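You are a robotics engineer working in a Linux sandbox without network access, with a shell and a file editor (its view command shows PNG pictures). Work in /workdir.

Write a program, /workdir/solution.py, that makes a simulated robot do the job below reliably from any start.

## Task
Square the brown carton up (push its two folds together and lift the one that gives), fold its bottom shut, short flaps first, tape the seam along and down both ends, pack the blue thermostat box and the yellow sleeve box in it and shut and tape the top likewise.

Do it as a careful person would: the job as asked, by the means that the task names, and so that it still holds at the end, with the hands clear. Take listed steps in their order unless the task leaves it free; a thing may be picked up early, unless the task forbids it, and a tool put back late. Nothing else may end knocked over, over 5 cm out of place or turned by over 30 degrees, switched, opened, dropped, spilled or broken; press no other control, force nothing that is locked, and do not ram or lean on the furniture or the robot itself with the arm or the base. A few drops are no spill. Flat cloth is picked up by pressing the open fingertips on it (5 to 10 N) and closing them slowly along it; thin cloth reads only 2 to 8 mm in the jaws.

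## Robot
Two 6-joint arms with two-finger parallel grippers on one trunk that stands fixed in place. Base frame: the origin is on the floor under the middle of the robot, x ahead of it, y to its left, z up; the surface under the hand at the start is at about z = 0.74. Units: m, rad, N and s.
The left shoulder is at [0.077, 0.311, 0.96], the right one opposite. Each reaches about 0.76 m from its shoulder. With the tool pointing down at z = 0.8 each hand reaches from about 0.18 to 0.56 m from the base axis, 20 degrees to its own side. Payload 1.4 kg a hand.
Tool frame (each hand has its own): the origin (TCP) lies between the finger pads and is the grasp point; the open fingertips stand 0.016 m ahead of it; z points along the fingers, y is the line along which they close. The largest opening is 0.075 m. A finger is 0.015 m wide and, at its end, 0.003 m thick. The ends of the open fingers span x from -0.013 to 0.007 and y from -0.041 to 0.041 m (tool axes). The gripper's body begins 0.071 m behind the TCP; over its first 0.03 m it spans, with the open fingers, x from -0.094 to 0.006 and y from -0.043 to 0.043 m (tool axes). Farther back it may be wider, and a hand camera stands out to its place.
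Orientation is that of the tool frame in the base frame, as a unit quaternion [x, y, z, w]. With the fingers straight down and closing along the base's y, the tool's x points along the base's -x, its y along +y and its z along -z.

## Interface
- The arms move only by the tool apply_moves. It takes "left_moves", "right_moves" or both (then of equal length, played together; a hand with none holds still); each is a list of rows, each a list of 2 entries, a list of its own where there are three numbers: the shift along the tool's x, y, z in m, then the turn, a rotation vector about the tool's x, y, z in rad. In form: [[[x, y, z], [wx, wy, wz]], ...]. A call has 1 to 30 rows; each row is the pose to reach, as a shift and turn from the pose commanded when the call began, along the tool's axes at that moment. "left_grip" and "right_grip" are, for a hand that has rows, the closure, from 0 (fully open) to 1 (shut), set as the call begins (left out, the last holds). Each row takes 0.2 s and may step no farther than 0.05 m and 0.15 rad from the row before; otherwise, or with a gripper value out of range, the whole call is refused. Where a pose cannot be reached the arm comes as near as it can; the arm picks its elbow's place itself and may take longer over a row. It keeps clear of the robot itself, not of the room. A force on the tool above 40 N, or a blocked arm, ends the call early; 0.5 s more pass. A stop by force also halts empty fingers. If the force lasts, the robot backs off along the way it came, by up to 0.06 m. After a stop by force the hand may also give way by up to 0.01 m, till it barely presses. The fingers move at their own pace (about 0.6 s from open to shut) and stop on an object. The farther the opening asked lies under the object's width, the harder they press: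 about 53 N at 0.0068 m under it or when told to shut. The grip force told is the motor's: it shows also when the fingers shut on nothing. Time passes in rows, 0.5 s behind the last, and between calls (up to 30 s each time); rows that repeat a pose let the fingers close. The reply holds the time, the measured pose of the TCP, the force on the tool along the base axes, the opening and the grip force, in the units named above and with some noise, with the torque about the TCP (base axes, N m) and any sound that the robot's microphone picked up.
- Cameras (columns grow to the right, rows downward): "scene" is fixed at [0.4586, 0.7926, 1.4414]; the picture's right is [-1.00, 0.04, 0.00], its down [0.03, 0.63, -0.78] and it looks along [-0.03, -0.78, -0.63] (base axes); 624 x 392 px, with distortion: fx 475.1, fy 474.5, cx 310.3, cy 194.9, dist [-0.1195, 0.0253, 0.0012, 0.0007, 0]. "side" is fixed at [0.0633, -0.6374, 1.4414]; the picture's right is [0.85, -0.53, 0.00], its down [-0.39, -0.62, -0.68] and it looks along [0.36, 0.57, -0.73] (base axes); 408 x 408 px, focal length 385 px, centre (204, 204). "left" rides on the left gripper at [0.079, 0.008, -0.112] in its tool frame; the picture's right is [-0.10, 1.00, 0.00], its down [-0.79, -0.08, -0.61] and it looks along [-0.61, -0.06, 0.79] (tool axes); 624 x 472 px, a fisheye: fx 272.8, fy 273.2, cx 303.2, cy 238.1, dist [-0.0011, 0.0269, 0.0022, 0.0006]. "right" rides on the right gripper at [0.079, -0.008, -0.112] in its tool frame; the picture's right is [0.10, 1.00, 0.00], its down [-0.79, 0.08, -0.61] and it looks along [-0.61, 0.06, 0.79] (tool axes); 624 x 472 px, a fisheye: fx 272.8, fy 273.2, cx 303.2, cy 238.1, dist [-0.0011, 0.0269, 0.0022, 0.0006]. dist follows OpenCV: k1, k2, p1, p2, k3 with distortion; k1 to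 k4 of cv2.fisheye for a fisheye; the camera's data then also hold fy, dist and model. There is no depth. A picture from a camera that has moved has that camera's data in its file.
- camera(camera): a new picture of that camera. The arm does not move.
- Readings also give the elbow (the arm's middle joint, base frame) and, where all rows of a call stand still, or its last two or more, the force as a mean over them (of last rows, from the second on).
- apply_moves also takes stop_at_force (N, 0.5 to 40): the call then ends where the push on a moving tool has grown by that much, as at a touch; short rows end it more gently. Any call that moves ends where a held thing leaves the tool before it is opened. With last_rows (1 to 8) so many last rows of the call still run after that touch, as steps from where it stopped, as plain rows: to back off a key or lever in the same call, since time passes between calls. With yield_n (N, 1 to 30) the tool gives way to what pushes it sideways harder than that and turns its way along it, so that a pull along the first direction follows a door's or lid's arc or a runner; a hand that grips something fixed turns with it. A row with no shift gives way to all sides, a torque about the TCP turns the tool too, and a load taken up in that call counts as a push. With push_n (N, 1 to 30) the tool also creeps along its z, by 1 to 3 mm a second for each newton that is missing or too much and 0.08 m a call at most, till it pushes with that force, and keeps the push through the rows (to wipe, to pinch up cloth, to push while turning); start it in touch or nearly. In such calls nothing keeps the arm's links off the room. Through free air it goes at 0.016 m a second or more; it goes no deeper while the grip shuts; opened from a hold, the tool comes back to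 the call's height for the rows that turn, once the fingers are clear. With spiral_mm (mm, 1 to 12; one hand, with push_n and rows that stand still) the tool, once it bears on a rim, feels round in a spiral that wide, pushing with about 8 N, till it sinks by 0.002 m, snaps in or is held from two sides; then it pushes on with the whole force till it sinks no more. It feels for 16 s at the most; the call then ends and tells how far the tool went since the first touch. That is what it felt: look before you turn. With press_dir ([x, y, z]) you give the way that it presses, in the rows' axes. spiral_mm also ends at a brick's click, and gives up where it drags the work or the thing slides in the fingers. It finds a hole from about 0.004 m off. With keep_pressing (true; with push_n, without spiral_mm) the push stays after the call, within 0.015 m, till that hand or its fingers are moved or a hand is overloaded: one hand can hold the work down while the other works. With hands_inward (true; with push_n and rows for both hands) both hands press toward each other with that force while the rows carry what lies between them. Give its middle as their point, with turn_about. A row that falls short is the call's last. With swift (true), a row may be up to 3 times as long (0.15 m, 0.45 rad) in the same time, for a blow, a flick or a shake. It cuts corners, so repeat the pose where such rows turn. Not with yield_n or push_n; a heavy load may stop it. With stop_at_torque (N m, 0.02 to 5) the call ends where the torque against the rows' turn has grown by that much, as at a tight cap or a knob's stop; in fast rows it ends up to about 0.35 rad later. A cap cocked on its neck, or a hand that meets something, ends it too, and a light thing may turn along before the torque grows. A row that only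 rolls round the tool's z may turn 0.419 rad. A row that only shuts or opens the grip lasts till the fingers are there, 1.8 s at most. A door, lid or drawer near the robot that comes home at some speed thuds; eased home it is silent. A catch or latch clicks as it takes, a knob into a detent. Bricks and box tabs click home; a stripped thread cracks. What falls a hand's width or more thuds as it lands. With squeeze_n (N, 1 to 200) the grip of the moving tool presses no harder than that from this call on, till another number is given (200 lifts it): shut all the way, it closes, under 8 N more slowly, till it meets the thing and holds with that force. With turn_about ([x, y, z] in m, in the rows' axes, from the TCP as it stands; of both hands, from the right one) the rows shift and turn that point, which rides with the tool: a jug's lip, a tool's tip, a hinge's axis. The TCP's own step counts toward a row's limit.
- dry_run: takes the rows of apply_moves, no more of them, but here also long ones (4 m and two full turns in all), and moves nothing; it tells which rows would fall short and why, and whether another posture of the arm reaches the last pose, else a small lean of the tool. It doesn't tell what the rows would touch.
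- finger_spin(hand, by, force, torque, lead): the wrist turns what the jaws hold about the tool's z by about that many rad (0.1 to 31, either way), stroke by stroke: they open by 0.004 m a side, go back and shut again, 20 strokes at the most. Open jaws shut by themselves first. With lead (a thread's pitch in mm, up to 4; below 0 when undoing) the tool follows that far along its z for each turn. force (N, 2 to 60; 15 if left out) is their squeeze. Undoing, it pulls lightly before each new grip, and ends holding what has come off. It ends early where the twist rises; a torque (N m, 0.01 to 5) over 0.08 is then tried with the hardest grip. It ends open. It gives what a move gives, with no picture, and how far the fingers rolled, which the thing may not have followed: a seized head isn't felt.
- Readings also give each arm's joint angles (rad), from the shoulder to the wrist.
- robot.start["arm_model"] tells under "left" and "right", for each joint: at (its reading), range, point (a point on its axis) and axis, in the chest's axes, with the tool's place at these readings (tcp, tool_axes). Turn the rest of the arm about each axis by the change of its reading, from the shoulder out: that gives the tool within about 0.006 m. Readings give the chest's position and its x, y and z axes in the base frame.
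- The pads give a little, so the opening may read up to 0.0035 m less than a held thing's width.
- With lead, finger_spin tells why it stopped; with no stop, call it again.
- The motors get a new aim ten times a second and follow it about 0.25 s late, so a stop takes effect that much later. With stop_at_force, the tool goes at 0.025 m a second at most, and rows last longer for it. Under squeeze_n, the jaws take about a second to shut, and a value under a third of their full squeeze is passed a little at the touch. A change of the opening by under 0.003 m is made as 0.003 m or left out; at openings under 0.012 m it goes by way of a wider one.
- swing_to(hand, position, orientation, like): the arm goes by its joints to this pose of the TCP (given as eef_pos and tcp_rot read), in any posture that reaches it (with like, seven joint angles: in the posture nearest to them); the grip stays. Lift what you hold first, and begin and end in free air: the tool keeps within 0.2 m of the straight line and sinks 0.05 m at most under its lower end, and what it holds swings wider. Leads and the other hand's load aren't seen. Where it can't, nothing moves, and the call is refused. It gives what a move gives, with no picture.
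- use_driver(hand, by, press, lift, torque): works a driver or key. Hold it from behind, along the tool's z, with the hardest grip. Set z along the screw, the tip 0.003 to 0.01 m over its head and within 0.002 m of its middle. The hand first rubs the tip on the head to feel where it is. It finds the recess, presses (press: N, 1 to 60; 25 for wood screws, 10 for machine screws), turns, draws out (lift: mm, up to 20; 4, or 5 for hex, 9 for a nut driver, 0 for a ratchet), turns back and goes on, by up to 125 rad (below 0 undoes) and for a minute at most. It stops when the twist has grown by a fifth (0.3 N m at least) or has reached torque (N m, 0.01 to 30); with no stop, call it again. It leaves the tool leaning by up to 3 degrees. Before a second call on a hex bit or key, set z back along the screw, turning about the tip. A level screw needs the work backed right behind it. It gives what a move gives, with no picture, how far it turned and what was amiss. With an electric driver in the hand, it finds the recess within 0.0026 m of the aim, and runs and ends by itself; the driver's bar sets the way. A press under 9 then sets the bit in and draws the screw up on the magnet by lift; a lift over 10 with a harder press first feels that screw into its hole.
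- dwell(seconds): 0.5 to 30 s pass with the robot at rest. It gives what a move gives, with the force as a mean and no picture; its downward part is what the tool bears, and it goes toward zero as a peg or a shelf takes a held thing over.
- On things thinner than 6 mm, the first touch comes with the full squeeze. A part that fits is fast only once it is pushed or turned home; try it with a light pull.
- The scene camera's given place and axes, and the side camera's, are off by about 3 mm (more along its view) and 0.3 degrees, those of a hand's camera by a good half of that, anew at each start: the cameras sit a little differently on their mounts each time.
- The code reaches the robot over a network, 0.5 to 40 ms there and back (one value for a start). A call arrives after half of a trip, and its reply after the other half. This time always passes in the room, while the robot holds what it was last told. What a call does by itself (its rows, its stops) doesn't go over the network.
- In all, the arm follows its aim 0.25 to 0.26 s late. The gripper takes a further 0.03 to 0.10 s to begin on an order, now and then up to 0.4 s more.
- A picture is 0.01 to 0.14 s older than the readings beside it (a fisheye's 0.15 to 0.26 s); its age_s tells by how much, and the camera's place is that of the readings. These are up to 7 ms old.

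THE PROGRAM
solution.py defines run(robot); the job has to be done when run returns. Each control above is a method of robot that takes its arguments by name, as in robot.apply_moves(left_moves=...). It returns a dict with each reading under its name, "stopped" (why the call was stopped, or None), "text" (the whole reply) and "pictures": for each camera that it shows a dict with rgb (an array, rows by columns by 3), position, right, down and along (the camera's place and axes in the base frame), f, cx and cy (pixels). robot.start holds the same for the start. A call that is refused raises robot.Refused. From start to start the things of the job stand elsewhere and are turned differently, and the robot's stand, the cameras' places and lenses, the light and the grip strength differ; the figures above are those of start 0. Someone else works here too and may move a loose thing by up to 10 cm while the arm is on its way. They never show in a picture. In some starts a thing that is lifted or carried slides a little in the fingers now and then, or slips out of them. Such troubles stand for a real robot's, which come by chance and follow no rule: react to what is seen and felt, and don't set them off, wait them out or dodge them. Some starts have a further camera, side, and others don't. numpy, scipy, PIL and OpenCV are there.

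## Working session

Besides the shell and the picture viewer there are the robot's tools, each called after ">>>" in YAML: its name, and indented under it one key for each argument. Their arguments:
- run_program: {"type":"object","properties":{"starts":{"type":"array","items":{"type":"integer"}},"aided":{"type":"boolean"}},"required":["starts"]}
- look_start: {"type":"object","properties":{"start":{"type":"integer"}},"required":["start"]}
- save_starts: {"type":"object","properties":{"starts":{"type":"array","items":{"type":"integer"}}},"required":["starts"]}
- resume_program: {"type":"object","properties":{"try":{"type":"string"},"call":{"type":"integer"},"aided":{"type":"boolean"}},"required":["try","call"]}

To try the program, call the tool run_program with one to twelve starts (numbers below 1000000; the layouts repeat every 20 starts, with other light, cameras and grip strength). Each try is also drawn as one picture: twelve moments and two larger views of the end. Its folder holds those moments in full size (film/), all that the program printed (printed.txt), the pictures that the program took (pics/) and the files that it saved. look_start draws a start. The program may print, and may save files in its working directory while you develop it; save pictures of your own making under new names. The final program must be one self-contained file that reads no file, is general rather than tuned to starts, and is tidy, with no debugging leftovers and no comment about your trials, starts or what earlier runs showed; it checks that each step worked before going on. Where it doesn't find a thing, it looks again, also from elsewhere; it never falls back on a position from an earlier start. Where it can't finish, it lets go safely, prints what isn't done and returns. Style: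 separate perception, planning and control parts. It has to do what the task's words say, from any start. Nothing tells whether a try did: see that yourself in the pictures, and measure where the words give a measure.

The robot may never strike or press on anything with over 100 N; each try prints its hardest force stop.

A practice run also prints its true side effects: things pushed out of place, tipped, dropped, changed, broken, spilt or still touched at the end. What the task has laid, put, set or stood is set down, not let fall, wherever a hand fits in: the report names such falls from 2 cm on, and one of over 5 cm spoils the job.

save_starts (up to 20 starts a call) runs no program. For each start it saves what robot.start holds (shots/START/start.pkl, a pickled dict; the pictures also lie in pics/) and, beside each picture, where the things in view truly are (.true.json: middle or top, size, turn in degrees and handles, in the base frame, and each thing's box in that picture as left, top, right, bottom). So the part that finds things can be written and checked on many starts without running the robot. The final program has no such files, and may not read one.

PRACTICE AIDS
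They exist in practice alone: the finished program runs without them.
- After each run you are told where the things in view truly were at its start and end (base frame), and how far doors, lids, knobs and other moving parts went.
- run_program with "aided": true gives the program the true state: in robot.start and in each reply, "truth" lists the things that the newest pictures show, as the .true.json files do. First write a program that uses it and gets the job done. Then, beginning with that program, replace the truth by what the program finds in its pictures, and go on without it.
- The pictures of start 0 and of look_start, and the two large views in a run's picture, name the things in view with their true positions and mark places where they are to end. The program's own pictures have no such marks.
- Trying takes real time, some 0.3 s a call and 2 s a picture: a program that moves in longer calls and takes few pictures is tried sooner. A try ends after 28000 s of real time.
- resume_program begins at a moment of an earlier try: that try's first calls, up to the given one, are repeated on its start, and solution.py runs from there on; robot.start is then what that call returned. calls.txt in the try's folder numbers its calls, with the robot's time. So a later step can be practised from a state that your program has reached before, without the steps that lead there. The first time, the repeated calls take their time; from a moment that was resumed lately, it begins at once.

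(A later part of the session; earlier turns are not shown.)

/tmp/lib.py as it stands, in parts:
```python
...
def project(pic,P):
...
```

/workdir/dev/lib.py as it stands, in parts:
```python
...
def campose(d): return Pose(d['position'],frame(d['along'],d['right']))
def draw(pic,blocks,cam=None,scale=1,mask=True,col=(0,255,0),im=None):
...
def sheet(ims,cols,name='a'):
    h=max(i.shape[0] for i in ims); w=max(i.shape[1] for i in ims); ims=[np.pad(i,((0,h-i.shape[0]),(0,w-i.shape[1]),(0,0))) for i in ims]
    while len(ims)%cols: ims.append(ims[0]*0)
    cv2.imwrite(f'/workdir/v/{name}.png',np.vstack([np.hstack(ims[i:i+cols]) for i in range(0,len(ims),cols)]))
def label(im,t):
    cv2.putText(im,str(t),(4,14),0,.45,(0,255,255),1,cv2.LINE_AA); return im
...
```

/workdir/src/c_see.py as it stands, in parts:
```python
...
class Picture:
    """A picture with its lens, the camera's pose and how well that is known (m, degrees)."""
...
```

```bash
cd /workdir; cat dev/exp25.py; cat dev/ctl.py
```

```text
def run(robot):
    b=Bot(robot); b.cam('scene'); T=b.truth; c=T['brown carton']
    J=lambda h,P,**k: b.go(h,*jway(h,b.cmd[h],P),**k)
    R=rz(-89*D)@DOWN; P=(np.array([0.406,0.105,0.765]),R)
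    J('left',up(P,0.1)); b.go('left',P,step=0.02); b.grip('left',1,7,squeeze_n=12); b.go('left',up(P,0.06),step=0.02)
    P=(np.array([0.33,0.24,0.765]),rz(0)@DOWN); b.go('left',up(P,0.06),P,step=0.02); b.grip('left',0,squeeze_n=200); b.go('left',up(P,0.1))
    C=np.array(c['centre']); C[2]=0.74; Q=rz((c['yaw']+90)*D)
    W=lambda x,y,z: C+Q@[x,y,z]
    RL=Q@frame(dirv(-80,35),[-1,0,0]); RR=Q@frame([0,0.45,-1],[0,1,0])
    b.both(jway('left',b.cmd['left'],tip(W(0,0.125,0.15),RL)),jway('right',b.cmd['right'],tip(W(0,-0.28,0.15),RR)),1,1)
    b.both([tip(W(0,0.125,0.03),RL)],[tip(W(0,-0.28,0.03),RR)])
    b.go('left',tip(W(0,0.125,-0.02),RL),stop_at_force=8); b.cam('left')
    b.go('right',tip(W(0,-0.28,-0.02),RR),stop_at_force=8)
    zl=(b.cmd['left'][0]+RL@[0,0,0.016])[2]-0.74; zr=(b.cmd['right'][0]+RR@[0,0,0.016])[2]-0.74; log(zl,zr)
    b.both([tip(W(0,0.105,zl+0.001),RL)],[tip(W(0,-0.26,zr+0.001),RR)],step=0.005); b.cam('right'); b.tell()
    arc=lambda a: tip(W(0,-0.110-0.148*np.cos(a*D),zr+0.144*np.sin(a*D)),RR)
    a0=0
    for a in (20,50,90,110,125):
        b.go('right',*[arc(x) for x in np.arange(a0+5,a+1,5)],step=0.02); a0=a; b.cam('scene'); b.tell(a)
    b.cam('left');b.cam('right')
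    b.go('right',*[arc(x) for x in np.arange(120,69,-5)],step=0.02); b.cam('scene'); b.tell('rel')
    b.go('right',*[arc(x) for x in np.arange(65,39,-5)],step=0.02); b.cam('scene'); b.tell('rel40')
    b.go('right',*[arc(x) for x in np.arange(35,14,-5)],step=0.02); b.cam('scene'); b.tell('rel15')
    robot.dwell(seconds=10); b.cam('scene'); b.tell('rel15')
    # live from 35
    c=b.truth['back wall']; C=np.array(c['centre']); C[2]=0.74; Q=rz((b.truth['brown carton']['yaw']+90)*D)
    def st(tag,c='scene'):
        b.cam(c); b.tell(tag)
    def grasp(E,phi,bend,Y=np.eye(3),skew=3,side=-1):
        Q=Y@ry(phi*D); a=Q[:,0]; w=Q[:,2]
        H=np.array(E)-a*0.176+w*0.148
        Qf=Y@ry((phi+bend)*D); d=Qf[:,0]; n=Qf[:,2]
        z=d*np.cos(skew*D)+Y[:,1]*np.sin(skew*D)
        return H-d*0.06,frame(z,side*np.cross(n,z))
    E=W(0.1255,-0.01,0); G=grasp(E,0,32,Q); pre=(G[0]+[-0.035,0,-0.018],G[1])
    b.go('left',tip(W(0,0.26,0.03),RL),tip(W(0,0.32,0.25),RL))
    b.go('right',(b.cmd['right'][0]+[0,-0.03,0.16],DOWN))
    b.go('right',*jway('right',b.cmd['right'],up(G,0.1)),up(pre,0.06),pre,grip=0); b.cam('right')
    b.go('right',up(G,-0.018),G,step=0.01); b.grip('right',1,5); st('shut')
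    ye=-0.16
    b.go('right',*[grasp([xe,y,.74],phi,bend) for xe,y,phi,bend in ((.48,-0.2,20,15),(.36,ye,45,0),(.29,ye,60,0),(.29,ye,75,-3),(.29,ye,90,-5))],step=0.012,turn=0.04); st('B','side')
    Rl=frame([0.4,-0.5,-1],[-1,-1,0])
    yl=ye+0.01+0.105; zr=0.9165
    def fl(a,r=0.062): return tip([0.335,yl-r*np.sin(a*D)+0.004*np.cos(a*D),zr+r*np.cos(a*D)+0.004*np.sin(a*D)],Rl)
    P=tip([0.36,yl+0.10,0.978],Rl); b.go('left',P); b.cam('left')
    b.go('left',fl(0),step=0.008); st(0,'side'); b.cam('left')
    # live from 49
    b.go('left',tip([0.335,yl-0.008,0.978],Rl),tip([0.335,yl+0.04,0.978],Rl),step=0.008); st('left off','side')
    b.grip('right',0); b.go('right',(b.cmd['right'][0]+[-0.01,0,0.035],b.cmd['right'][1])); st('free','side')
    T=b.truth; cl=np.array(T['left wall']['centre']); cr=np.array(T['right wall']['centre']); cl[2]=cr[2]=0.9165; log(cl,cr)
    Rl=frame([0.3,-0.2,-1],[-1,0,0]); Rr=frame([0.3,0.2,-1],[-1,0,0])
    def fl(h,a,r=0.06,lag=0.008):
        s=SG[h]; n=np.array([0,s,0]); c=(cl if s<0 else cr)
        return tip(c+n*(r*np.sin(a*D)+(lag-0.006)*np.cos(a*D))+[0,0,r*np.cos(a*D)+0.002*np.sin(a*D)],Rl if s<0 else Rr)
    b.go('right',(fl('right',-40)[0]+[0,-0.03,0.07],Rr))
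    b.both([fl('left',-30)],[fl('right',-30)],1,1)
    def arc(a0,a1,r=0.06):
        A=np.linspace(a0,a1,int(abs(a1-a0)/6)+1)[1:]; b.play({h:[fl(h,a,r) for a in A] for h in SG}); st(a1,'side')
    arc(-30,30); arc(30,60); arc(60,90,0.05); b.cam('left'); b.cam('right'); arc(90,20,0.05);  arc(20,110,0.045); arc(110,130,0.04); b.cam('right'); arc(130,20,0.045); b.cam('right')
    # live from 74
    T=b.truth; cl=np.array(T['left wall']['centre']); cr=np.array(T['right wall']['centre']); cl[2]=cr[2]=0.9165; log(cl,cr)
    Y=rz(5*D); RR={'left':Y@frame([0.4,-0.1,-1],[-1,0,0]),'right':Y@frame([0.15,0,-1],[-1,0,0])}
    def at(h,inw,z): return tip((cl if h=='left' else cr)+Y@[0,SG[h]*inw,z],RR[h])
    b.both([at('left',0,0.05)],[at('right',0,0.05)],0,0)
    b.both([at('left',0.003,0.0),at('left',0.0,-0.025)],[at('right',0.003,0.0),at('right',0.0,-0.025)],step=0.008); st('in','side')
    b.play({h:[b.cmd[h]]*8 for h in SG},{h:1 for h in SG},squeeze_n=15); st('pinch','side')
    # live from 79
    Cn=np.array([0.38,-0.04,0.9165]); Co=(cl+cr)/2; Yn=rz(-5*D)
    mv=lambda P,dz: (Cn+Yn@(P[0]-Co)+[0,0,dz],Yn@P[1])
    P={h:b.cmd[h] for h in SG}
    b.both(*[[up(P[h],0.012),mv(P[h],0.012),mv(P[h],0)] for h in SG],step=0.015); st('moved','side')
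    b.play({h:[b.cmd[h]]*4 for h in SG},{h:0 for h in SG},squeeze_n=200)
    b.both(*[[up(b.cmd[h],0.06),(b.cmd[h][0]+[-0.02,-0.08*SG[h],0.08],ry(-8*D)@b.cmd[h][1])] for h in SG],step=0.015); st('out','side')
    zr=0.9165
    def carton(zr):
        T=b.truth; cl=np.array(T['left wall']['centre']); cr=np.array(T['right wall']['centre']); C=(cl+cr)/2; C[2]=zr
        if MOCK and REC.k>RESUME[1]: return np.array([.3845,-.055,zr]),rz(2*D),lambda x,y,z: np.array([.3845,-.055,zr])+rz(2*D)@[x,y,z]
        if cl[1]<cr[1]: cl,cr=cr,cl
        yaw=np.arctan2(-(cl-cr)[0],(cl-cr)[1]); log('carton',C,yaw/D); Y=rz(yaw)
        return C,Y,lambda x,y,z: C+Y@[x,y,z]
    def long_flaps(zr):
        C,Y,W=carton(zr)
        def fg(h,th,back=0,r=0.054,inset=0.012,lead=0):
            which,end,pitch=(-1,1,8) if h=='left' else (1,-1,22)
            out=Y@[which,0,0]; ax=Y@[0,end,0]; d=np.array([0,0,1.])*np.cos(th*D)-out*np.sin(th*D)
            z=-ax*np.cos(pitch*D)-d*np.sin(pitch*D); x=ax*np.sin(pitch*D)-d*np.cos(pitch*D)
            L=rv(np.cross([0,0,1.],-out)*lead*D); return C+out*0.076+ax*(0.105-inset)+d*r-L@z*back,L@frame(z,x)
        b.both(*[jway(h,b.cmd[h],fg(h,0,0.045,lead=18 if h=='right' else 0)) for h in SG]); b.cam('left'); b.cam('right')
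        b.both(*[[fg(h,0,lead=15 if h=='right' else 0)] for h in SG],step=0.01)
        b.play({h:[b.cmd[h]]*5 for h in SG},{h:1 for h in SG}); st('grip','side')
        def roll(a0,a1,b0,b1,n=8):
            b.play({'left':[fg('left',a) for a in np.linspace(a0,a1,n+1)[1:]],'right':[fg('right',a) for a in np.linspace(b0,b1,n+1)[1:]]}); st((a1,b1),'side')
        roll(0,25,12,25,4); roll(25,55,25,55,5); roll(55,80,55,50,4); b.cam('left'); b.cam('right'); robot.dwell(seconds=30); 
        b.go('left',fg('left',65),fg('left',55),grip=0.6,step=0.01); b.go('left',fg('left',50,0.06),step=0.01); st('left off','side')
        b.go('right',*[fg('right',a) for a in (56,62,68,74)]); st('far','side'); b.cam('right')
        b.go('right',*[fg('right',a) for a in (66,58,50,42)]); b.go('right',fg('right',42,0.06),grip=0.6,step=0.01); st('off','side'); robot.dwell(seconds=20); st('off','side'); b.cam('left')
    long_flaps(zr)
    # live from 111
    C,Y,W=carton(zr)
    def fgl(C,Y,th,back=0,r=0.054,inset=0.012,pitch=8):
        out=Y@[-1,0,0]; ax=Y@[0,1,0]; d=np.array([0,0,1.])*np.cos(th*D)-out*np.sin(th*D)
        z=-ax*np.cos(pitch*D)-d*np.sin(pitch*D); x=ax*np.sin(pitch*D)-d*np.cos(pitch*D)
        return C+out*0.076+ax*(0.105-inset)+d*r-z*back,frame(z,x)
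    J('right',(np.array([0.38,-0.40,0.97]),ry(-20*D)@DOWN),grip=0)
    b.go('left',fgl(C,Y,43,0.05),fgl(C,Y,43),step=0.01); b.grip('left',1,5)
    Cn=np.array([0.415,-0.11,zr]); Yn=rz(35*D)
    b.go('left',up(fgl(C,Y,43),0.004),up(fgl(Cn,Yn,43),0.004),fgl(Cn,Yn,43),step=0.012,turn=0.06); st('moved','side')
    b.go('left',fgl(Cn,Yn,43,0.06),grip=0.6,step=0.01); st('off','side')
    C,Y,W=carton(zr)
    if fake(): C,Y=Cn,Yn; W=lambda x,y,z: C+Y@[x,y,z]
    Gc=np.array([0.515,-0.572,0.769]); Gq=rz(17*D); R=Gq@ry(-25*D)@DOWN; p=Gc+Gq@[-0.062,-0.017,-0.002]
    J('right',(p+[0,0,0.1],R)); b.go('right',(p,R),step=0.02); b.grip('right',1,6)
    pk=np.array([0.31,-0.62,p[2]]); Rk=rz(30*D)@ry(-25*D)@DOWN
    b.go('right',(p+[0,0,0.05],R),(pk+[0,0,0.05],Rk),(pk,Rk),step=0.015); b.grip('right',0); b.go('right',(pk+[0,0,0.1],Rk)); b.cam('right'); t=b.truth['red tape gun']; log(t)
    Gc=np.array(t['centre']); Gq=rz(t['yaw']*D)
    if fake(): Gq=rz(30*D); Gc=pk-Gq@[-0.062,-0.017,-0.002]
    p=Gc+Gq@[-0.062,-0.017,-0.002]; R=Gq@rz(np.pi)@DOWN; park=(p,R)
    J('right',(p+[0,0,0.1],R)); b.cam('right'); b.go('right',(p,R),step=0.02); b.grip('right',1,6); b.go('right',(p+[0,0,0.2],R),step=0.02); b.cam('right')
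    gr=grip_in_gun(-0.062,0,True); az=90+np.arctan2(Y[1,0],Y[0,0])/D
    corr=[np.zeros(3),np.zeros(3)]
    def G(y,z,lean,F=(0,0,0)):
        Q=rv(corr[1])@gun_R(az,lean); P=gun_hand(W(0,y,z)+corr[0],Q,gr)
        return loaded('right',P,(np.array([0,0,5.]),P[0]+Q@[0.08,0.017,0]),(Y@np.array(F,float),W(0,y,z)+corr[0]))
    def gun_true(lean):
        t=b.truth['red tape gun']; c=np.array(t['centre']); d=c-np.array(t['handles'][0]); Q=gun_R(az,lean)
        for _ in range(3): Q=rv(np.cross(unit(Q@[.0933,.017,0]),unit(d)))@Q
        ro=c+Q@[.1415,-.05,0]; log('  roller',Y.T@(ro-C),'tilt',logR(Q@gun_R(az,lean).T)/D); return ro,Q
    J('right',G(-0.16,0.05,10))
    RH=frame(dirv(-115,47),[0,0,1])
    def bar(s): return np.array([-.013,0,.016])+s*np.array([-.681,0,-.732])
    def hold(z,F,x=0,y=0.06,s=0.05):
        P=(W(x,y,z)-RH@bar(s),RH); return loaded('left',P,(np.array([0,0,-F]),W(x,y,z)))
    b.go('left',up(b.cmd['left'],0.08)); b.go('left',*jway('left',b.cmd['left'],hold(0.09,0)),hold(0.075,0),grip=1); b.cam('left')
    for _ in range(2):
        b.cam('scene'); ro,Q=gun_true(10)
        if not fake(): corr[0]+=W(0,-0.16,0.05)-ro; corr[1]+=logR(gun_R(az,10)@Q.T)
        b.go('right',G(-0.16,0.05,10))
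    b.cam('scene'); gun_true(10); log(corr)
    for z,F in ((0.05,2),(0.035,6),(0.02,10),(0.004,14)):
        b.go('left',hold(z,F),step=0.008); st(z,'side'); pm,Rm=pose(b.last,'left'); log('  tip',Y.T@(pm+Rm@bar(.05)-C),logR(Rm@RH.T)/D)
    b.cam('left'); b.cam('scene')
    # live from 153
    for el in (52,57):
        RH=frame(dirv(-115,el),[0,0,1])
        b.go('left',hold(0.004,14),step=0.008,turn=0.04); st(el,'side'); pm,Rm=pose(b.last,'left'); log('  tip',Y.T@(pm+Rm@bar(.05)-C),logR(Rm@RH.T)/D); b.cam('scene')
    # live from 159
    Ch,Yh=C,Y
    def hold(z,F,x=0,y=0.06,s=0.05):
        at=Ch+Yh@[x,y,z]; return loaded('left',(at-RH@bar(s),RH),(np.array([0,0,-F]),at))
    if not fake(): C,Y,W=carton(zr)
    b.go('right',G(-0.16,-0.045,10),G(-0.13,-0.045,10),step=0.02); b.cam('scene'); gun_true(10); b.cam('left')
    def tp(tag,lean):
        b.cam('scene',tag); gun_true(lean); b.tell(tag)
    b.go('right',G(-0.1195,-0.045,10),G(-0.1195,-0.045,10,(0,5,0)),step=0.005,hold=3); tp('wall',10)
    b.go('right',G(-0.1195,-0.005,10,(0,5,0)),step=0.005); tp('up',10)
    b.go('right',G(-0.1195,0.010,10,(0,3,0)),G(-0.113,0.024,10,(0,2,0)),G(-0.095,0.024,10),G(-0.09,0.015,10,(0,1,-4)),step=0.005); tp('down',10)
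    b.go('right',G(-0.04,0.015,0,(0,1,-4)),G(-0.0,0.015,-10,(0,1,-4)),step=0.008); tp('top',-10); b.cam('left')
    b.go('left',hold(0.004,0),hold(0.025,0),hold(0.025,0,0.05,0.065,0),hold(0.004,0,0.05,0.065,0),hold(0.004,10,0.05,0.065,0),step=0.015); tp('keep',-10); b.cam('left')
    b.go('right',G(0.05,0.015,15,(0,0,-4)),G(0.095,0.015,42,(0,0,-4)),step=0.008,turn=0.05); tp('end',42); b.cam('left')
    b.go('right',G(0.105,0.015,42,(0,0,-3)),G(0.116,0.014,42),G(0.124,0.006,42),G(0.122,-0.005,42),step=0.004); tp('round',42); b.cam('side')
    b.go('right',G(0.1195,-0.008,42,(0,-4,0)),step=0.004); tp('wall',42)
    b.go('right',G(0.1195,-0.05,42,(0,-4,0)),step=0.005); tp('down',42); b.cam('side')
    b.go('right',G(0.1195,-.05,36,(0,-4,0)),step=0.004,turn=0.04); tp('cut',36)
    # live from 188
    b.go('right',G(0.14,-.04,33),step=0.01)
    b.go('left',hold(0.004,0,0.05,0.065,0),hold(0.05,0,0.07,0.08,0),step=0.015); b.go('right',G(0.14,.04,20),G(0.05,.05,10),G(-0.16,.05,10),step=0.02)
    p,R=park; J('right',(p+[0,0,0.2],R)); b.go('right',(p+[0,0,0.03],R),step=0.02); b.go('right',(p+[0,0,0.01],R),step=0.005); b.grip('right',0); b.go('right',(p+[0,0,0.15],R)); b.cam('right'); log(b.truth['red tape gun'])
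    b.go('left',hold(0.05,0,0.07,0.2,0)); J('left',view_pose('left',W(0,0.27,0.03),W(0,0.105,-0.03))); b.cam('left'); b.cam('scene')
    C,Y,W=carton(zr)
    if fake(): C,Y=np.array([.405,-.124,zr]),rz(39*D)
    def sq(h,c,yaw,psi,F,out=0,g=40,upc=1,dz=0,yy=0):
        s=SG[h]; Q=rz(yaw*D)@ry(-psi*D); R=rz(yy*D)@Q@frame([0,s*np.cos(g*D),-np.sin(g*D)],[0,0,upc]); n=rz(yaw*D)@[0,s,0]
        at=np.array(c)-n*(0.105+0.004+out); return loaded(h,tip(at,R),(n*F,at))
    def drag(h,c,yaw,F,out=0):
        return sq(h,c,yaw,0,F,out,35,-1) if h=='left' else sq(h,c,yaw,35,F,out,55,1)
    c0=C+[0,0,-0.05]; y0=np.arctan2(Y[1,0],Y[0,0])/D; c1=np.array([.385,-0.0,c0[2]])
    b.both(*[jway(h,b.cmd[h],drag(h,c0,y0,0,0.04)) for h in SG],1,1); b.cam('left'); b.cam('right')
    b.both(*[[drag(h,c0,y0,0,0.005),drag(h,c0,y0,4)] for h in SG],step=0.006); st('squeeze','scene')
    b.play({h:[drag(h,c0+(c1-c0)*f,y0*(1-f),4) for f in np.linspace(0,1,16)] for h in SG}); st('dragged','scene')
    b.both(*[[drag(h,c1,0,0,0.04)] for h in SG],step=0.008); st('off','scene')
    # live from 211
    def sqz(h,c,yaw,psi,F,out=0):
        R=rz(yaw*D)@ry(-psi*D)@frame([0,SG[h]*.7,-.7],[-1,0,0]); n=rz(yaw*D)@[0,SG[h],0]; a=np.array(c)-n*(0.108+out); return loaded(h,tip(a,R),(n*F,a))
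    g0=np.array([.417,.002,.857])+rz(5*D)@[-.045,0,0]; g1=np.array([.42,-.06,.92]); g2=np.array([.42,-.06,.863])
    b.both(*[[up(b.cmd[h],0.06)] for h in SG],1,1); b.both(*[jway(h,b.cmd[h],up(sqz(h,g0,5,35,0,0.035),0.06))+[sqz(h,g0,5,35,0,0.035)] for h in SG])
    b.both(*[[sqz(h,g0,5,35,0,0.005),sqz(h,g0,5,35,8)] for h in SG],step=0.006); st('squeeze','scene')
    b.both(*[[sqz(h,(g0+g1)/2,2,25,8)] for h in SG],step=0.008); st('half','scene')
    b.both(*[[sqz(h,g1,0,10,8)] for h in SG],step=0.008); st('up','scene')
    b.both(*[[sqz(h,g2,0,0,8)] for h in SG],step=0.008); st('down','scene')
    b.both(*[[sqz(h,g2,0,0,0,0.04),up(sqz(h,g2,0,10,0,0.07),0.1)] for h in SG],step=0.015); st('off','scene'); b.cam('side'); log({k:v['centre'] for k,v in b.truth.items() if 'wall' in k})
    b.both(jway('left',b.cmd['left'],(np.array([.36,.13,1.0]),frame([.3,-.1,-1],[-1,0,0]))),jway('right',b.cmd['right'],view_pose('right',[.36,-.12,1.03],[.33,.13,1.03],0.92))); b.cam('right')
    # live from 227
    J('left',(np.array([.33,.28,.93]),DOWN),grip=0)
    def tipg(E,phi,bend,Y,yo=-0.04,skew=3):
        Q=Y@ry(phi*D); H=np.array(E)-Q[:,0]*0.101+Q[:,2]*0.152+Y[:,1]*yo
        Qf=Y@ry((phi+bend)*D); d=Qf[:,0]; n=Qf[:,2]; z=d*np.cos(skew*D)+Y[:,1]*np.sin(skew*D)
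        return H-d*0.06,frame(z,-np.cross(n,z))
    Y=rz(2*D); E=np.array([.4825,-.065,.74]); Gp=tipg(E,0,32,Y); pre=(Gp[0]+[-0.035,0,-0.018],Gp[1])
    b.go('right',*jway('right',b.cmd['right'],up(pre,0.07)),pre,grip=0,hold=2); b.cam('right')
    b.go('right',up(Gp,-0.018),Gp,step=0.01); b.grip('right',1,5,squeeze_n=200); st('shut')
    b.go('right',*[tipg([xe,y,.74],phi,bend,Y) for xe,y,phi,bend in ((.44,-0.05,20,15),(.36,-.02,45,0),(.30,0,60,0),(.285,.02,75,-3),(.285,.02,90,-5))],step=0.012,turn=0.05); st('U','side')
    b.grip('right',0); b.go('right',(b.cmd['right'][0]+[-0.005,0,0.04],b.cmd['right'][1]),(np.array([.33,-.25,.95]),DOWN)); st('free','scene')
    def upright():
        C,Y,W=carton(.841)
        if fake(): C,Y=np.array([.36,.02,.841]),rz(2*D)
        return C,Y,lambda x,y,z: C+Y@[x,y,z]
    for nm,zb in (('yellow sleeve box',.772),('blue thermostat box',.812)):
        C,Y,W=upright(); t=b.truth[nm]; c=np.array(t['centre']); cands=[]
        for k in (0,180):
            R=rz((t['yaw']+k)*D)@DOWN; cands.append([(c+[0,0,.02],R),(c+[0,0,.12],R)])
        P,Pa=best('left',cands); J('left',Pa,grip=0); b.cam('left'); b.go('left',P,step=.02,hold=3); b.grip('left',1,7,squeeze_n=12); b.go('left',up(P,.05),step=.01); robot.dwell(seconds=1); b.go('left',Pa,hold=3)
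        R=Y@rz(-90*D)@DOWN; Q=(W(0,0.006,zb+.02-.841),R); hi=(W(0,0.006,.125),R)
        b.go('left',*jway('left',b.cmd['left'],(W(0,.2,.125),R)),hi,hold=3); b.cam('left'); st('over','scene'); log(b.truth[nm])
        b.go('left',Q,step=.015,hold=3); b.cam('left'); st('in','scene'); log(b.truth[nm])
        b.grip('left',0.15,4,squeeze_n=200); b.go('left',hi,step=.02,hold=2); b.cam('left'); st('out','scene'); log(b.truth[nm]); b.go('left',(W(0,.2,.125),R))
import json,pickle,sys,os,cv2
LOGF=open('log.txt','w'); MOCK=False
def log(*a):
    print(*a,file=LOGF,flush=True)
def path_rows(p0,R0,way,step=0.04,turn=0.12):
    out=[]; pa,Ra=p0,R0
    for pb,Rb in way:
        pb=np.asarray(pb,float); w=logR(Ra.T@Rb)
        n=int(max(1,np.ceil(np.linalg.norm(pb-pa)/step),np.ceil(np.linalg.norm(w)/turn)))
        for k in range(1,n+1): out.append((pa+(pb-pa)*k/n,Ra@rv(w*k/n)))
        pa,Ra=pb,Rb
    return out
class Bot:
    def __init__(s,robot):
        s.r=robot; s.last=robot.start; s.n=0
        if 'left_eef_pos' not in s.last: s.last=robot.dwell(seconds=0.5)
        s.cmd={h:pose(s.last,h) for h in SG}; s.truth={}; s.w={h:0.075 for h in SG}
    def play(s,poses,grips={},**k):
        n=max(len(v) for v in poses.values())
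        for h in poses:
            poses[h]=list(poses[h])+[poses[h][-1]]*(n-len(poses[h]))
            m=min(margin(h,*x) for x in poses[h])
            if m<0.0:
                bad=[x for x in poses[h] if margin(h,*x)<0][0]; log('LOW MARGIN',h,m,bad[0],ik(h,*bad))
                if not MOCK: raise SystemExit('margin')
        if MOCK:
            g=[gap(*[spheres(h,*(poses[h][i] if h in poses else s.cmd[h]),s.w[h]) for h in SG]) for i in range(n)]
            if min(g)<0.01: log('ARM GAP',REC.k+1,round(min(g),3),int(np.argmin(g)),n)
        for h,g in grips.items():
            if g is not None: s.w[h]=0.075*(1-g)
        for i in range(0,n,30):
            a={}
            for h,ps in poses.items():
                p0,R0=s.cmd[h]
                a[h+'_moves']=[[(R0.T@(p-p0)).tolist(),logR(R0.T@R).tolist()] for p,R in ps[i:i+30]]
                if h in grips and grips[h] is not None: a[h+'_grip']=grips[h]
            r=s.r.apply_moves(**a,**k); s.last=r
            for h,ps in poses.items():
                s.cmd[h]=ps[i:i+30][-1]; pm,Rm=pose(r,h)
                log(' %s [%d] t=%.1f'%(h[0],REC.k,r['clock']),'p',pm,'err',np.round((pm-s.cmd[h][0])*1000,1),np.round(logR(Rm@s.cmd[h][1].T)/D,1),'F',r[h+'_wrist_force'],'w',r[h+'_gripper_width'])
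                if 'out of reach' in r['text'] and not r['stopped']: r['stopped']='reach'
                if r['stopped'] or 'push_n' in k or 'yield_n' in k: s.cmd[h]=(pm,Rm)
            extra=[l for l in r['text'].split('\n') if not l.startswith(('clock','left_','right_','chest','left joints','right joints'))]
            if extra: log('   TEXT',str(extra)[:150])
            if r['stopped']: break
        return r
    def go(s,h,*way,grip=None,step=0.04,turn=0.12,hold=0,**k):
        ps=path_rows(*s.cmd[h],way,step,turn); return s.play({h:ps+[ps[-1]]*hold},{h:grip},**k)
    def both(s,left,right,lg=None,rg=None,step=0.04,turn=0.12,**k):
        return s.play({'left':path_rows(*s.cmd['left'],left,step,turn),'right':path_rows(*s.cmd['right'],right,step,turn)},{'left':lg,'right':rg},**k)
    def grip(s,h,g,n=4,**k): return s.play({h:[s.cmd[h]]*n},{h:g},**k)
    def swing(s,h,p,R):
        q=ik(h,p,R)
        r=s.r.swing_to(hand=h,position=list(map(float,p)),orientation=Rot.from_matrix(R).as_quat().tolist(),like=[q[0],q[1],0.,*q[2:]]); s.last=r
        s.cmd[h]=(np.array(p,float),R); pm,Rm=pose(r,h)
        log(' swing',h,'err',np.round((pm-p)*1000,1),np.round(logR(Rm@R.T)/D,1),r['stopped'])
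        if r['stopped']: s.cmd[h]=(pm,Rm)
        return r
    def cam(s,c,tag=''):
        r=s.r.camera(camera=c); p=r['pictures'][c]; s.n+=1
        for t in r.get('truth',[]): s.truth[t['name'].replace('brown carton ','')]=t
        nm='p%02d_%s_%s'%(s.n,c,tag)
        cv2.imwrite(nm+'.png',p['rgb'][:,:,::-1])
        pickle.dump(dict(pic=p,truth=r.get('truth'),last={k:v for k,v in s.last.items() if k not in('pictures','truth')}),open(nm+'.pkl','wb'))
        return p
    def tell(s,tag=''):
        for t in s.last.get('truth',[]): s.truth[t['name'].replace('brown carton ','')]=t
        T=s.truth; c=T.get('brown carton',{})
        log('# [%d]'%REC.k,tag,'carton',c.get('centre'),c.get('yaw'),c.get('tilt'),'|',' '.join('%s=%.0f'%(''.join(w[0] for w in k.split()),v['now']) for k,v in sorted(T.items()) if 'now' in v))

def cam_dir(u,v):
    th=np.hypot(u,v); d=np.array([u,v,0])*np.sinc(th/np.pi)+[0,0,np.cos(th)]
    return np.c_[[0,1,0],[-.79,0,-.61],[-.61,0,.79]]@d
def view_pose(h,c,target,zmin=0.76):
    """tool pose with the camera at c that has the target in the upper part of the picture"""
    c=np.array(c,float); al=unit(np.array(target)-c); best=(-9,)
    for u in (-.5,-.25,0,.25,.5):
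      for v in (-.55,-.4,-.25):
        for a in np.arange(0,360,10)*D:
            R=frame(al,np.cross(al,[.1,.2,1]))@rz(a)@frame(cam_dir(u,v),[1,0,0]).T
            p=c-R@[0.079,0,-0.112]
            if min(p[2]+0.016*R[2,2]-0.045*abs(R[2,1]),(p+R@[-.094,0,-.071])[2]-0.06*abs(R[2,1]))<zmin: continue
            m=min(margin(h,p,R),0.2)-0.05*abs(u)
            if m>best[0]: best=(m,p,R)
    log('view',best[0]); return best[1:]
def jway(h,A,B,n=None):
    qa,qb=ik(h,*A),ik(h,*B); n=n or int(max(2,np.abs(qb-qa).max()/0.1))
    return [fk(h,qa+(qb-qa)*k/n) for k in range(1,n+1)]
def dirv(az,el): return np.array([np.cos(az*D)*np.cos(el*D),np.sin(az*D)*np.cos(el*D),-np.sin(el*D)])
def tip(P,R): return (np.asarray(P,float)-R@[0.0,0,0.016],R)
def best(h,cands):
    c=max(cands,key=lambda c:min(margin(h,*x) for x in c)); log('best',min(margin(h,*x) for x in c)); return c
def up(P,dz): return (P[0]+[0,0,dz],P[1])
def track(b,goal,off,gain=0.8,lim=0.05,**k):
    """one closed-loop step: goal {hand:(p,R)}, off {hand:[dp,dw]} is updated"""
    ps={}
    for h,(p,R) in goal.items():
        o=off.setdefault(h,[np.zeros(3),np.zeros(3)])
        ps[h]=path_rows(*b.cmd[h],[(p+o[0],rv(o[1])@R)],0.01,0.06)
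    r=b.play(ps,**k)
    for h,(p,R) in goal.items():
        pm,Rm=pose(r,h); o=off[h]; o[0]+=gain*(p-pm); o[1]+=0.5*gain*logR(R@Rm.T)
        o[0]*=min(1,lim/(np.linalg.norm(o[0])+1e-9))
    return r
def fake(): return MOCK and (not RESUME or REC.k>RESUME[1])
```

```bash
cd /workdir; cat src/t_cal.py dev/calfit.py dev/mock2.py dev/rec.py dev/gun.py dev/mk.sh dev/show.sh dev/lg.sh; ls runs | tail -20; cat shots/4/*scene*.true.json | head -c 3500; ls shots/4 shots/4/pics
```

```text
import pickle
def read_q(r,h):
    a=list(r[h+'_joint angles']); return np.array(a[:2]+a[3:])
def read_pose(r,h): return Pose(r[h+'_eef_pos'],Rotation.from_quat(r[h+'_tcp_rot']).as_matrix())
CAM=Pose([.078,0,-.112],np.c_[[0,1,0],[-.79,0,-.61],[-.61,0,.79]])
def run(robot):
    r=robot.start; T={t['name']:t for t in r['truth']}
    for c in ('scene','left','right'): T.update({t['name']:t for t in robot.camera(camera=c)['truth']})
    c=T['brown carton']; C=np.array(c['centre'])+heading(c['yaw'])*.075
    blocks=[Block(Pose(t['centre'],rz(t['yaw'])),t['size']) for n,t in T.items() if n in('leaflet','red tape gun') or 'box' in n]
    cmd={h:read_pose(r,h) for h in HANDS}; q={h:read_q(r,h) for h in HANDS}; out=[]
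    room=lambda h:Surroundings(h,hand_spheres(.075),blocks,arm_spheres(OTHER[h],q[OTHER[h]],hand_spheres(.075)))
    def go(h,goal):
        k=find_route(room(h),q[h],goal); n=int(np.abs(np.diff(k,axis=0)).max(-1).sum()/.06)+2
        ps=[forward(h,x) for x in sample_routes(k[None],n)[0][1:]]; P=[]; a=cmd[h]
        for b in ps:
            d,w=a.apart(b); m=int(max(d/.045,w/8))+1; P+=[a.toward(b,(i+1)/m) for i in range(m)]; a=b
        P+=[P[-1]]*4
        for i in range(0,len(P),30):
            rows=[[(cmd[h].inv()@x).p.tolist(),to_rotvec((cmd[h].inv()@x).R).tolist()] for x in P[i:i+30]]
            r=robot.apply_moves(**{h+'_moves':rows}); cmd[h]=P[i:i+30][-1]
            if r['stopped'] or 'out of reach' in r['text']: print('stop',r['text'][:100]); cmd[h]=read_pose(r,h); break
        q[h]=inverse(h,cmd[h]); return r
    rng=np.random.default_rng(1)
    for h in HANDS:
        o=OTHER[h]; go(o,inverse(o,Pose([.2,.58*SIDE[o],.98],rz(50*SIDE[o])@DOWN)))
        Q=rng.uniform([-.6,-.6,.7,-1.2,.3,-1.9],[1.3,1.5,2.4,1.4,2.8,1.9],(60000,6)); p,R=links(h,Q)[3]
        cp=p+R@CAM.p; d=np.einsum('nij,ni->nj',R@CAM.R,C-cp); dist=np.linalg.norm(d,axis=1); th=np.arccos(d[:,2]/dist); uv=d[:,:2]/np.linalg.norm(d[:,:2],axis=1)[:,None]*th[:,None]
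        ok=(dist<.42)&(dist>.2)&((cp[:,2]-.74)/dist>.62)&(np.abs(uv[:,0])<.45)&(uv[:,1]>-.5)&(uv[:,1]<-.15); Q=Q[ok]; Q=Q[room(h).gap(Q)>.045]; print(h,len(Q))
        S=[Q[0]]
        for _ in range(17): S.append(Q[np.argmax(np.min([np.linalg.norm(Q-s,axis=1) for s in S],axis=0))])
        while S:
            i=int(np.argmin([np.abs(s-q[h]).max() for s in S])); r=go(h,S.pop(i)); a=robot.camera(camera=h)
            out.append(dict(hand=h,cmd=q[h],read={k:v for k,v in r.items() if k not in('pictures','truth')},pic=a['pictures'][h],truth=a['truth']))
    pickle.dump(dict(T=T,views=out),open('cal.pkl','wb'))
exec(open('/workdir/dev/lib.py').read())
F=pickle.load(open('/workdir/dev/camfits.pkl','rb')); P=lambda d:Pose(d['p'],d['R'])
def grav(h,q):
    (s,u),(e,f),(b,w),(t,R)=links(h,q); pts,ax=joint_axes(h,q)
    M=[(1.4,s+u@[0,0,.13],2),(1.0,e+f@[.12,0,.05],3),(.45,b+w@[0,0,-.06],4),(.35,b+w@WRIST,5),(.7,t+R@[-.04,0,-.095],6)]
    return np.array([sum(np.cross(at-pts[j],-9.81*m*Z)@ax[j] for m,at,n in M if j<n) for j in range(6)])
for f in F: f['g']=grav(f['hand'],f['q']); f['mount']=P(f['tool']).inv()@P(f['given']); f['L']=np.linalg.cholesky(f['info']).T
def nud(p,c): return p@Pose(c[:3]*1e-3,from_rotvec(c[3:]*DEG))
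KEYS=('dq','c','b','base','mount','gain','fr','waist','tool','wrist','up','fore')
def err(f,m):
    h=f['hand']; q=f['q']+(m['dq']+m['c']*f['g']+m['b']*np.tanh(f['g']/.1)+m['gain']*(f['q']-[.4,.4,1.6,.8,1.57,0])+m['fr']*np.tanh((f['cmd']-f['q'])/.003))*DEG; B=Pose(arm_base(h))
    L=links(h,q); T=Pose(*L[3])
    for key,A in (('wrist',Pose(*L[2])),('fore',Pose(*L[1])),('up',Pose(*L[0])),('waist',Pose(arm_base(h),about(2,-SIDE[h]*q[0]))),('base',B)):
        if m[key].any(): T=nud(A,m[key])@A.inv()@T
    cam=nud(nud(T,m['tool'])@f['mount'],m['mount']); e=P(f['cam']).inv()@cam
    return np.r_[e.p,to_rotvec(e.R)/DEG]
def fit(V,pri):
    names=list(pri); sc=np.concatenate([np.broadcast_to(pri[n],6) for n in names])
    def un(x):
        m={k:np.zeros(6) for k in KEYS}; m.update(zip(names,(x*sc).reshape(-1,6))); return m
    res=lambda x:np.concatenate([f['L']@err(f,un(x)) for f in V]); x=np.zeros(len(sc))
    for it in range(2):
        r=res(x); J=np.column_stack([(res(x+d)-r)/.01 if s else r*0 for d,s in zip(np.eye(len(x))*.01,sc)]); dx=x*0
        for k in range(6):
            w=1/np.sqrt(1+((r+J@dx)/2)**2) if k else np.ones(len(r)); dx=-np.linalg.solve((J.T*w)@J+np.eye(len(x)),(J.T*w)@r+x)
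        x=x+dx
    m=un(x); E=np.array([err(f,m) for f in V]); r=res(x); return m,E,(8*(np.sqrt(1+(r/2)**2)-1)).sum()
import sys,pickle,numpy as np,os,json,glob,time
os.system('rm -rf /tmp/mock'); os.makedirs('/tmp/mock',exist_ok=True); os.chdir('/tmp/mock')
ns={}; exec(compile(open('/workdir/solution.py').read(),'solution.py','exec'),ns)
from scipy.spatial.transform import Rotation as Rot
class M:
    class Refused(Exception): pass
    def __init__(s,a):
        s.start=pickle.load(open(f'/workdir/shots/{a}/start.pkl','rb'))
        s.start['truth']=[t for f in glob.glob(f'/workdir/shots/{a}/pics/*.true.json') for t in json.load(open(f))['things']]
        s.cur=dict(s.start); s.cur['text']=''; s.n=0
    def apply_moves(s,**k):
        s.n+=1
        for h in('left','right'):
            if h+'_moves' in k:
                p,R=np.array(s.cur[h+'_eef_pos']),Rot.from_quat(s.cur[h+'_tcp_rot']).as_matrix(); d,w=k[h+'_moves'][-1]; p,R=p+R@d,R@Rot.from_rotvec(w).as_matrix()
                s.cur[h+'_eef_pos']=list(p); s.cur[h+'_tcp_rot']=Rot.from_matrix(R).as_quat().tolist(); q=ns['inverse'](h,ns['Pose'](p,R)); s.cur[h+'_joint angles']=[q[0],q[1],0,*q[2:]]
        return dict(s.cur)
    def camera(s,camera): return dict(s.cur)
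    def dwell(s,seconds): return dict(s.cur)
for a in sys.argv[1:]:
    t=time.time(); m=M(a); ns['run'](m); print('start',a,m.n,'calls',round(time.time()-t,1),'s')

import pickle as _pk, os as _os, zlib as _z
class _Rec:
    """practice only: records replies, replays them up to the resumed call"""
    def __init__(s,robot):
        s._r=robot; s.Refused=robot.Refused; s.k=0; _os.makedirs('rec',exist_ok=True)
        if RESUME:
            s.start=s._load(0)[2]
        else:
            s.start=robot.start; s._save(0,('start',{},robot.start))
    def _save(s,k,x): open('rec/%04d.pkl'%k,'wb').write(_pk.dumps(x))
    def _load(s,k):
        f='/workdir/runs/%s/rec/%04d.pkl'%(RESUME[0],k)
        try: _os.link(f,'rec/%04d.pkl'%k)
        except OSError: open('rec/%04d.pkl'%k,'wb').write(open(f,'rb').read())
        return _pk.load(open(f,'rb'))
    def __getattr__(s,name):
        def call(**a):
            s.k+=1
            if RESUME and s.k<=RESUME[1]:
                n,a0,r=s._load(s.k)
                if n!=name: raise SystemExit('replay mismatch at %d: %s %s'%(s.k,n,name))
                for key in a:
                    if key.endswith('_moves') and (key not in a0 or np.abs(np.array(a[key][-1])-np.array(a0[key][-1])).max()>2e-3):
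                        print('replay differs at',s.k,key)
                if s.k==RESUME[1]: log('======== live from call',s.k)
                if isinstance(r,str): raise s.Refused(r)
                return r
            try: r=getattr(s._r,name)(**a)
            except s.Refused as e:
                s._save(s.k,(name,a,str(e))); raise
            s._save(s.k,(name,a,r)); return r
        return call
_run=run
def run(robot):
    global REC
    REC=_Rec(robot)
    try: _run(REC)
    except SystemExit as e: print('exit:',e)
def gun_R(az,lean):
    """gun axes (x nose, y back of travel, z roller axis) for travel azimuth, lean>0: handle ahead"""
    tr=np.array([np.cos(az*D),np.sin(az*D),0]); dn=np.array([0,0,-1.])
    x=dn*np.cos(lean*D)-tr*np.sin(lean*D); y=-tr*np.cos(lean*D)-dn*np.sin(lean*D)
    return np.c_[x,y,np.cross(x,y)]
def grip_in_gun(gx,t,flip):
    z=np.array([np.sin(t*D),0,-np.cos(t*D)])
    return np.array([gx-0.1415,0.033,0.0]),frame(z,[1,0,0] if flip else [-1,0,0])
def gun_hand(roller,G,grip): return np.asarray(roller)+G@grip[0],G@grip[1]
def gun_spheres(roller,G):
    S=[(x,-.017,0,.018) for x in np.arange(-.14,-.02,.02)]+[(.035+.028*np.cos(a),.009+.028*np.sin(a),z,.026) for a in np.arange(0,6.2,.78) for z in (-.008,.008)]+[(x,y,z,.014) for x,y in ((.1415,-.05),(.12,-.035),(.10,-.035)) for z in (-.02,0,.02)]
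    S=np.array(S); S[:,:3]=roller+(S[:,:3]-[.1415,-.05,0])@G.T; return S
#!/bin/bash
# mk.sh exp.py [try call]
cd /workdir/dev
( cat kin.py col.py ctl.py gun.py $1; if [ -n "$2" ]; then echo "RESUME=('$2',$3)"; else echo "RESUME=None"; fi; cat rec.py ) > ../solution.py
#!/bin/bash
# show.sh cols scale pattern...   (last run)
R=$(ls -d /workdir/runs/* | tail -1); c=$1; s=$2; shift; shift
F=""; for p in "$@"; do F="$F $(ls $R/$p*.png)"; done
python3 /workdir/dev/mont.py $c $s $F
#!/bin/bash
R=$(ls -d /workdir/runs/* | tail -1); echo $R; date; if grep -q "======== live" $R/log.txt; then sed -n '/======== live/,$p' $R/log.txt; else cat $R/log.txt; fi | grep -E "${1:-.}" | cut -c1-200; tail -5 $R/printed.txt | cut -c1-300
029_start19
030_start19
031_start19
032_start19
033_start19
034_start19
035_start19
036_start19
037_start19
038_start19
039_start19
040_start19
041_start19
042_start19
043_start1
043_start10
043_start11
043_start13
043_start18
043_start21
shots/4:
pics
start.pkl

shots/4/pics:
000_left.json
000_left.png
000_left.true.json
000_right.json
000_right.png
000_right.true.json
000_scene.json
000_scene.png
000_scene.true.json
000_side.json
000_side.png
000_side.true.jsoncat: 'shots/4/*scene*.true.json': No such file or directory
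```

```bash
cd /workdir; cat shots/4/pics/000_scene.true.json | python3 -c "
import json,sys
d=json.load(sys.stdin)
for t in d['things']: print({k:v for k,v in t.items()})" | cut -c1-330 | head -30; cat > /tmp/s.py <<'E'
exec(open('/workdir/dev/lib.py').read())
ims=[]
for s,c in ((4,'scene'),(6,'scene'),(10,'scene'),(4,'side')):
    d=pickle.load(open(f'/workdir/shots/{s}/start.pkl','rb'))['pictures'][c]
    p=Picture(d,campose(d),(0,0)); im=draw(p,None,scale=1.25)
    for z,col in ((.84,(0,255,0)),(.88,(0,0,255))):
        for x in (0.05,0.1,.15):
            pts=np.array([[x,y,z] for y in np.linspace(-.45,.45,19)])
            for u in p.project(pts): cv2.circle(im,tuple(((u+.5)*1.25).round().astype(int)),1,col,-1)
    ims.append(label(im,s)); print(s,c,d['position'])
sheet(ims,2)
E
python3 /tmp/s.py
```

```text
{'name': 'brown carton', 'centre': [0.314, -0.172, 0.742], 'size': [0.21, 0.101, 0.004], 'yaw': -84.0, 'tilt': 0, 'foot_top_z': [0.74, 0.743]}
{'name': 'blue thermostat box', 'centre': [0.305, 0.028, 0.76], 'size': [0.135, 0.054, 0.04], 'yaw': -161.0, 'tilt': 0, 'foot_top_z': [0.74, 0.78], 'box': [299, 155, 355, 190]}
{'name': 'brown carton inside', 'top': [0.27, -0.177, 0.818], 'size': [0.198, 0.138], 'yaw': -84.0}
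{'name': 'yellow sleeve box', 'centre': [0.371, 0.174, 0.76], 'size': [0.135, 0.054, 0.04], 'yaw': 172.0, 'tilt': 0, 'foot_top_z': [0.74, 0.78], 'box': [323, 130, 354, 153]}
{'name': 'brown carton back wall', 'centre': [0.33, -0.321, 0.751], 'moves': 'turns', 'axis': [-0.99, -0.1, 0.0], 'pivot': [0.34, -0.426, 0.749], 'now': 178.0, 'shut_open': [90.0, 0.0], 'box': [314, 240, 387, 332]}
{'name': 'brown carton left wall', 'centre': [0.311, -0.142, 0.748], 'moves': 'turns', 'axis': [-0.99, -0.1, 0.0], 'pivot': [0.319, -0.217, 0.749], 'now': 2.0, 'shut_open': [90.0, 0.0], 'box': [308, 198, 360, 244]}
{'name': 'brown carton front top flap', 'centre': [0.403, -0.163, 0.742], 'handles': [[0.432, -0.16, 0.742]], 'moves': 'turns', 'axis': [0.1, -0.99, 0.0], 'pivot': [0.365, -0.167, 0.742], 'now': 0.0, 'shut_open': [90.0, 0.0], 'box': [361, 198, 394, 241]}
{'name': 'brown carton left top flap', 'centre': [0.396, -0.133, 0.748], 'handles': [[0.425, -0.13, 0.748]], 'moves': 'turns', 'axis': [-0.1, 0.99, -0.03], 'pivot': [0.358, -0.137, 0.748], 'now': 0.0, 'shut_open': [90.0, 0.0], 'box': [347, 197, 393, 241]}
{'name': 'brown carton back top flap', 'centre': [0.418, -0.312, 0.751], 'handles': [[0.448, -0.309, 0.751]], 'moves': 'turns', 'axis': [-0.1, 0.99, 0.0], 'pivot': [0.38, -0.316, 0.751], 'now': 0.0, 'shut_open': [90.0, 0.0], 'box': [361, 238, 428, 324]}
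{'name': 'brown carton right wall', 'centre': [0.333, -0.351, 0.744], 'moves': 'turns', 'axis': [-0.99, -0.1, 0.0], 'pivot': [0.325, -0.277, 0.743], 'now': 2.0, 'shut_open': [90.0, 0.0], 'box': [331, 327, 384, 333]}
{'name': 'brown carton right top flap', 'centre': [0.417, -0.342, 0.744], 'handles': [[0.447, -0.339, 0.744]], 'moves': 'turns', 'axis': [0.1, -0.99, 0.03], 'pivot': [0.379, -0.346, 0.744], 'now': -0.0, 'shut_open': [90.0, 0.0], 'box': [386, 320, 424, 326]}
{'name': 'brown carton front bottom flap', 'centre': [0.226, -0.181, 0.742], 'handles': [[0.193, -0.151, 0.742]], 'moves': 'turns', 'axis': [-0.1, 0.99, 0.0], 'pivot': [0.264, -0.177, 0.742], 'now': 0.0, 'shut_open': [90.0, 0.0], 'box': [275, 206, 314, 257]}
{'name': 'brown carton left bottom flap', 'centre': [0.227, -0.151, 0.748], 'handles': [[0.2, -0.178, 0.749]], 'moves': 'turns', 'axis': [0.1, -0.99, 0.03], 'pivot': [0.265, -0.147, 0.748], 'now': 0.0, 'shut_open': [90.0, 0.0], 'box': [277, 202, 316, 248]}
{'name': 'brown carton back bottom flap', 'centre': [0.241, -0.33, 0.751], 'handles': [[0.215, -0.367, 0.751]], 'moves': 'turns', 'axis': [0.1, -0.99, 0.0], 'pivot': [0.279, -0.326, 0.751], 'now': 0.0, 'shut_open': [90.0, 0.0], 'box': [279, 246, 329, 335]}
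{'name': 'brown carton right bottom flap', 'centre': [0.248, -0.36, 0.744], 'handles': [[0.216, -0.339, 0.744]], 'moves': 'turns', 'axis': [-0.1, 0.99, -0.03], 'pivot': [0.286, -0.356, 0.744], 'now': -0.0, 'shut_open': [90.0, 0.0], 'box': [288, 330, 329, 336]}
{'name': 'leaflet', 'centre': [0.586, -0.114, 0.873], 'size': [0.42, 0.193, 0.265], 'yaw': -89.0, 'tilt': 0, 'foot_top_z': [0.74, 1.005], 'box': [393, 71, 549, 286]}
4 scene [ 0.2482 -0.8198  1.3846]
6 scene [ 0.3523 -0.76    1.4922]
10 scene [0.6375 0.9042 1.75  ]
4 side [-0.0712 -1.2502  1.1049]
```

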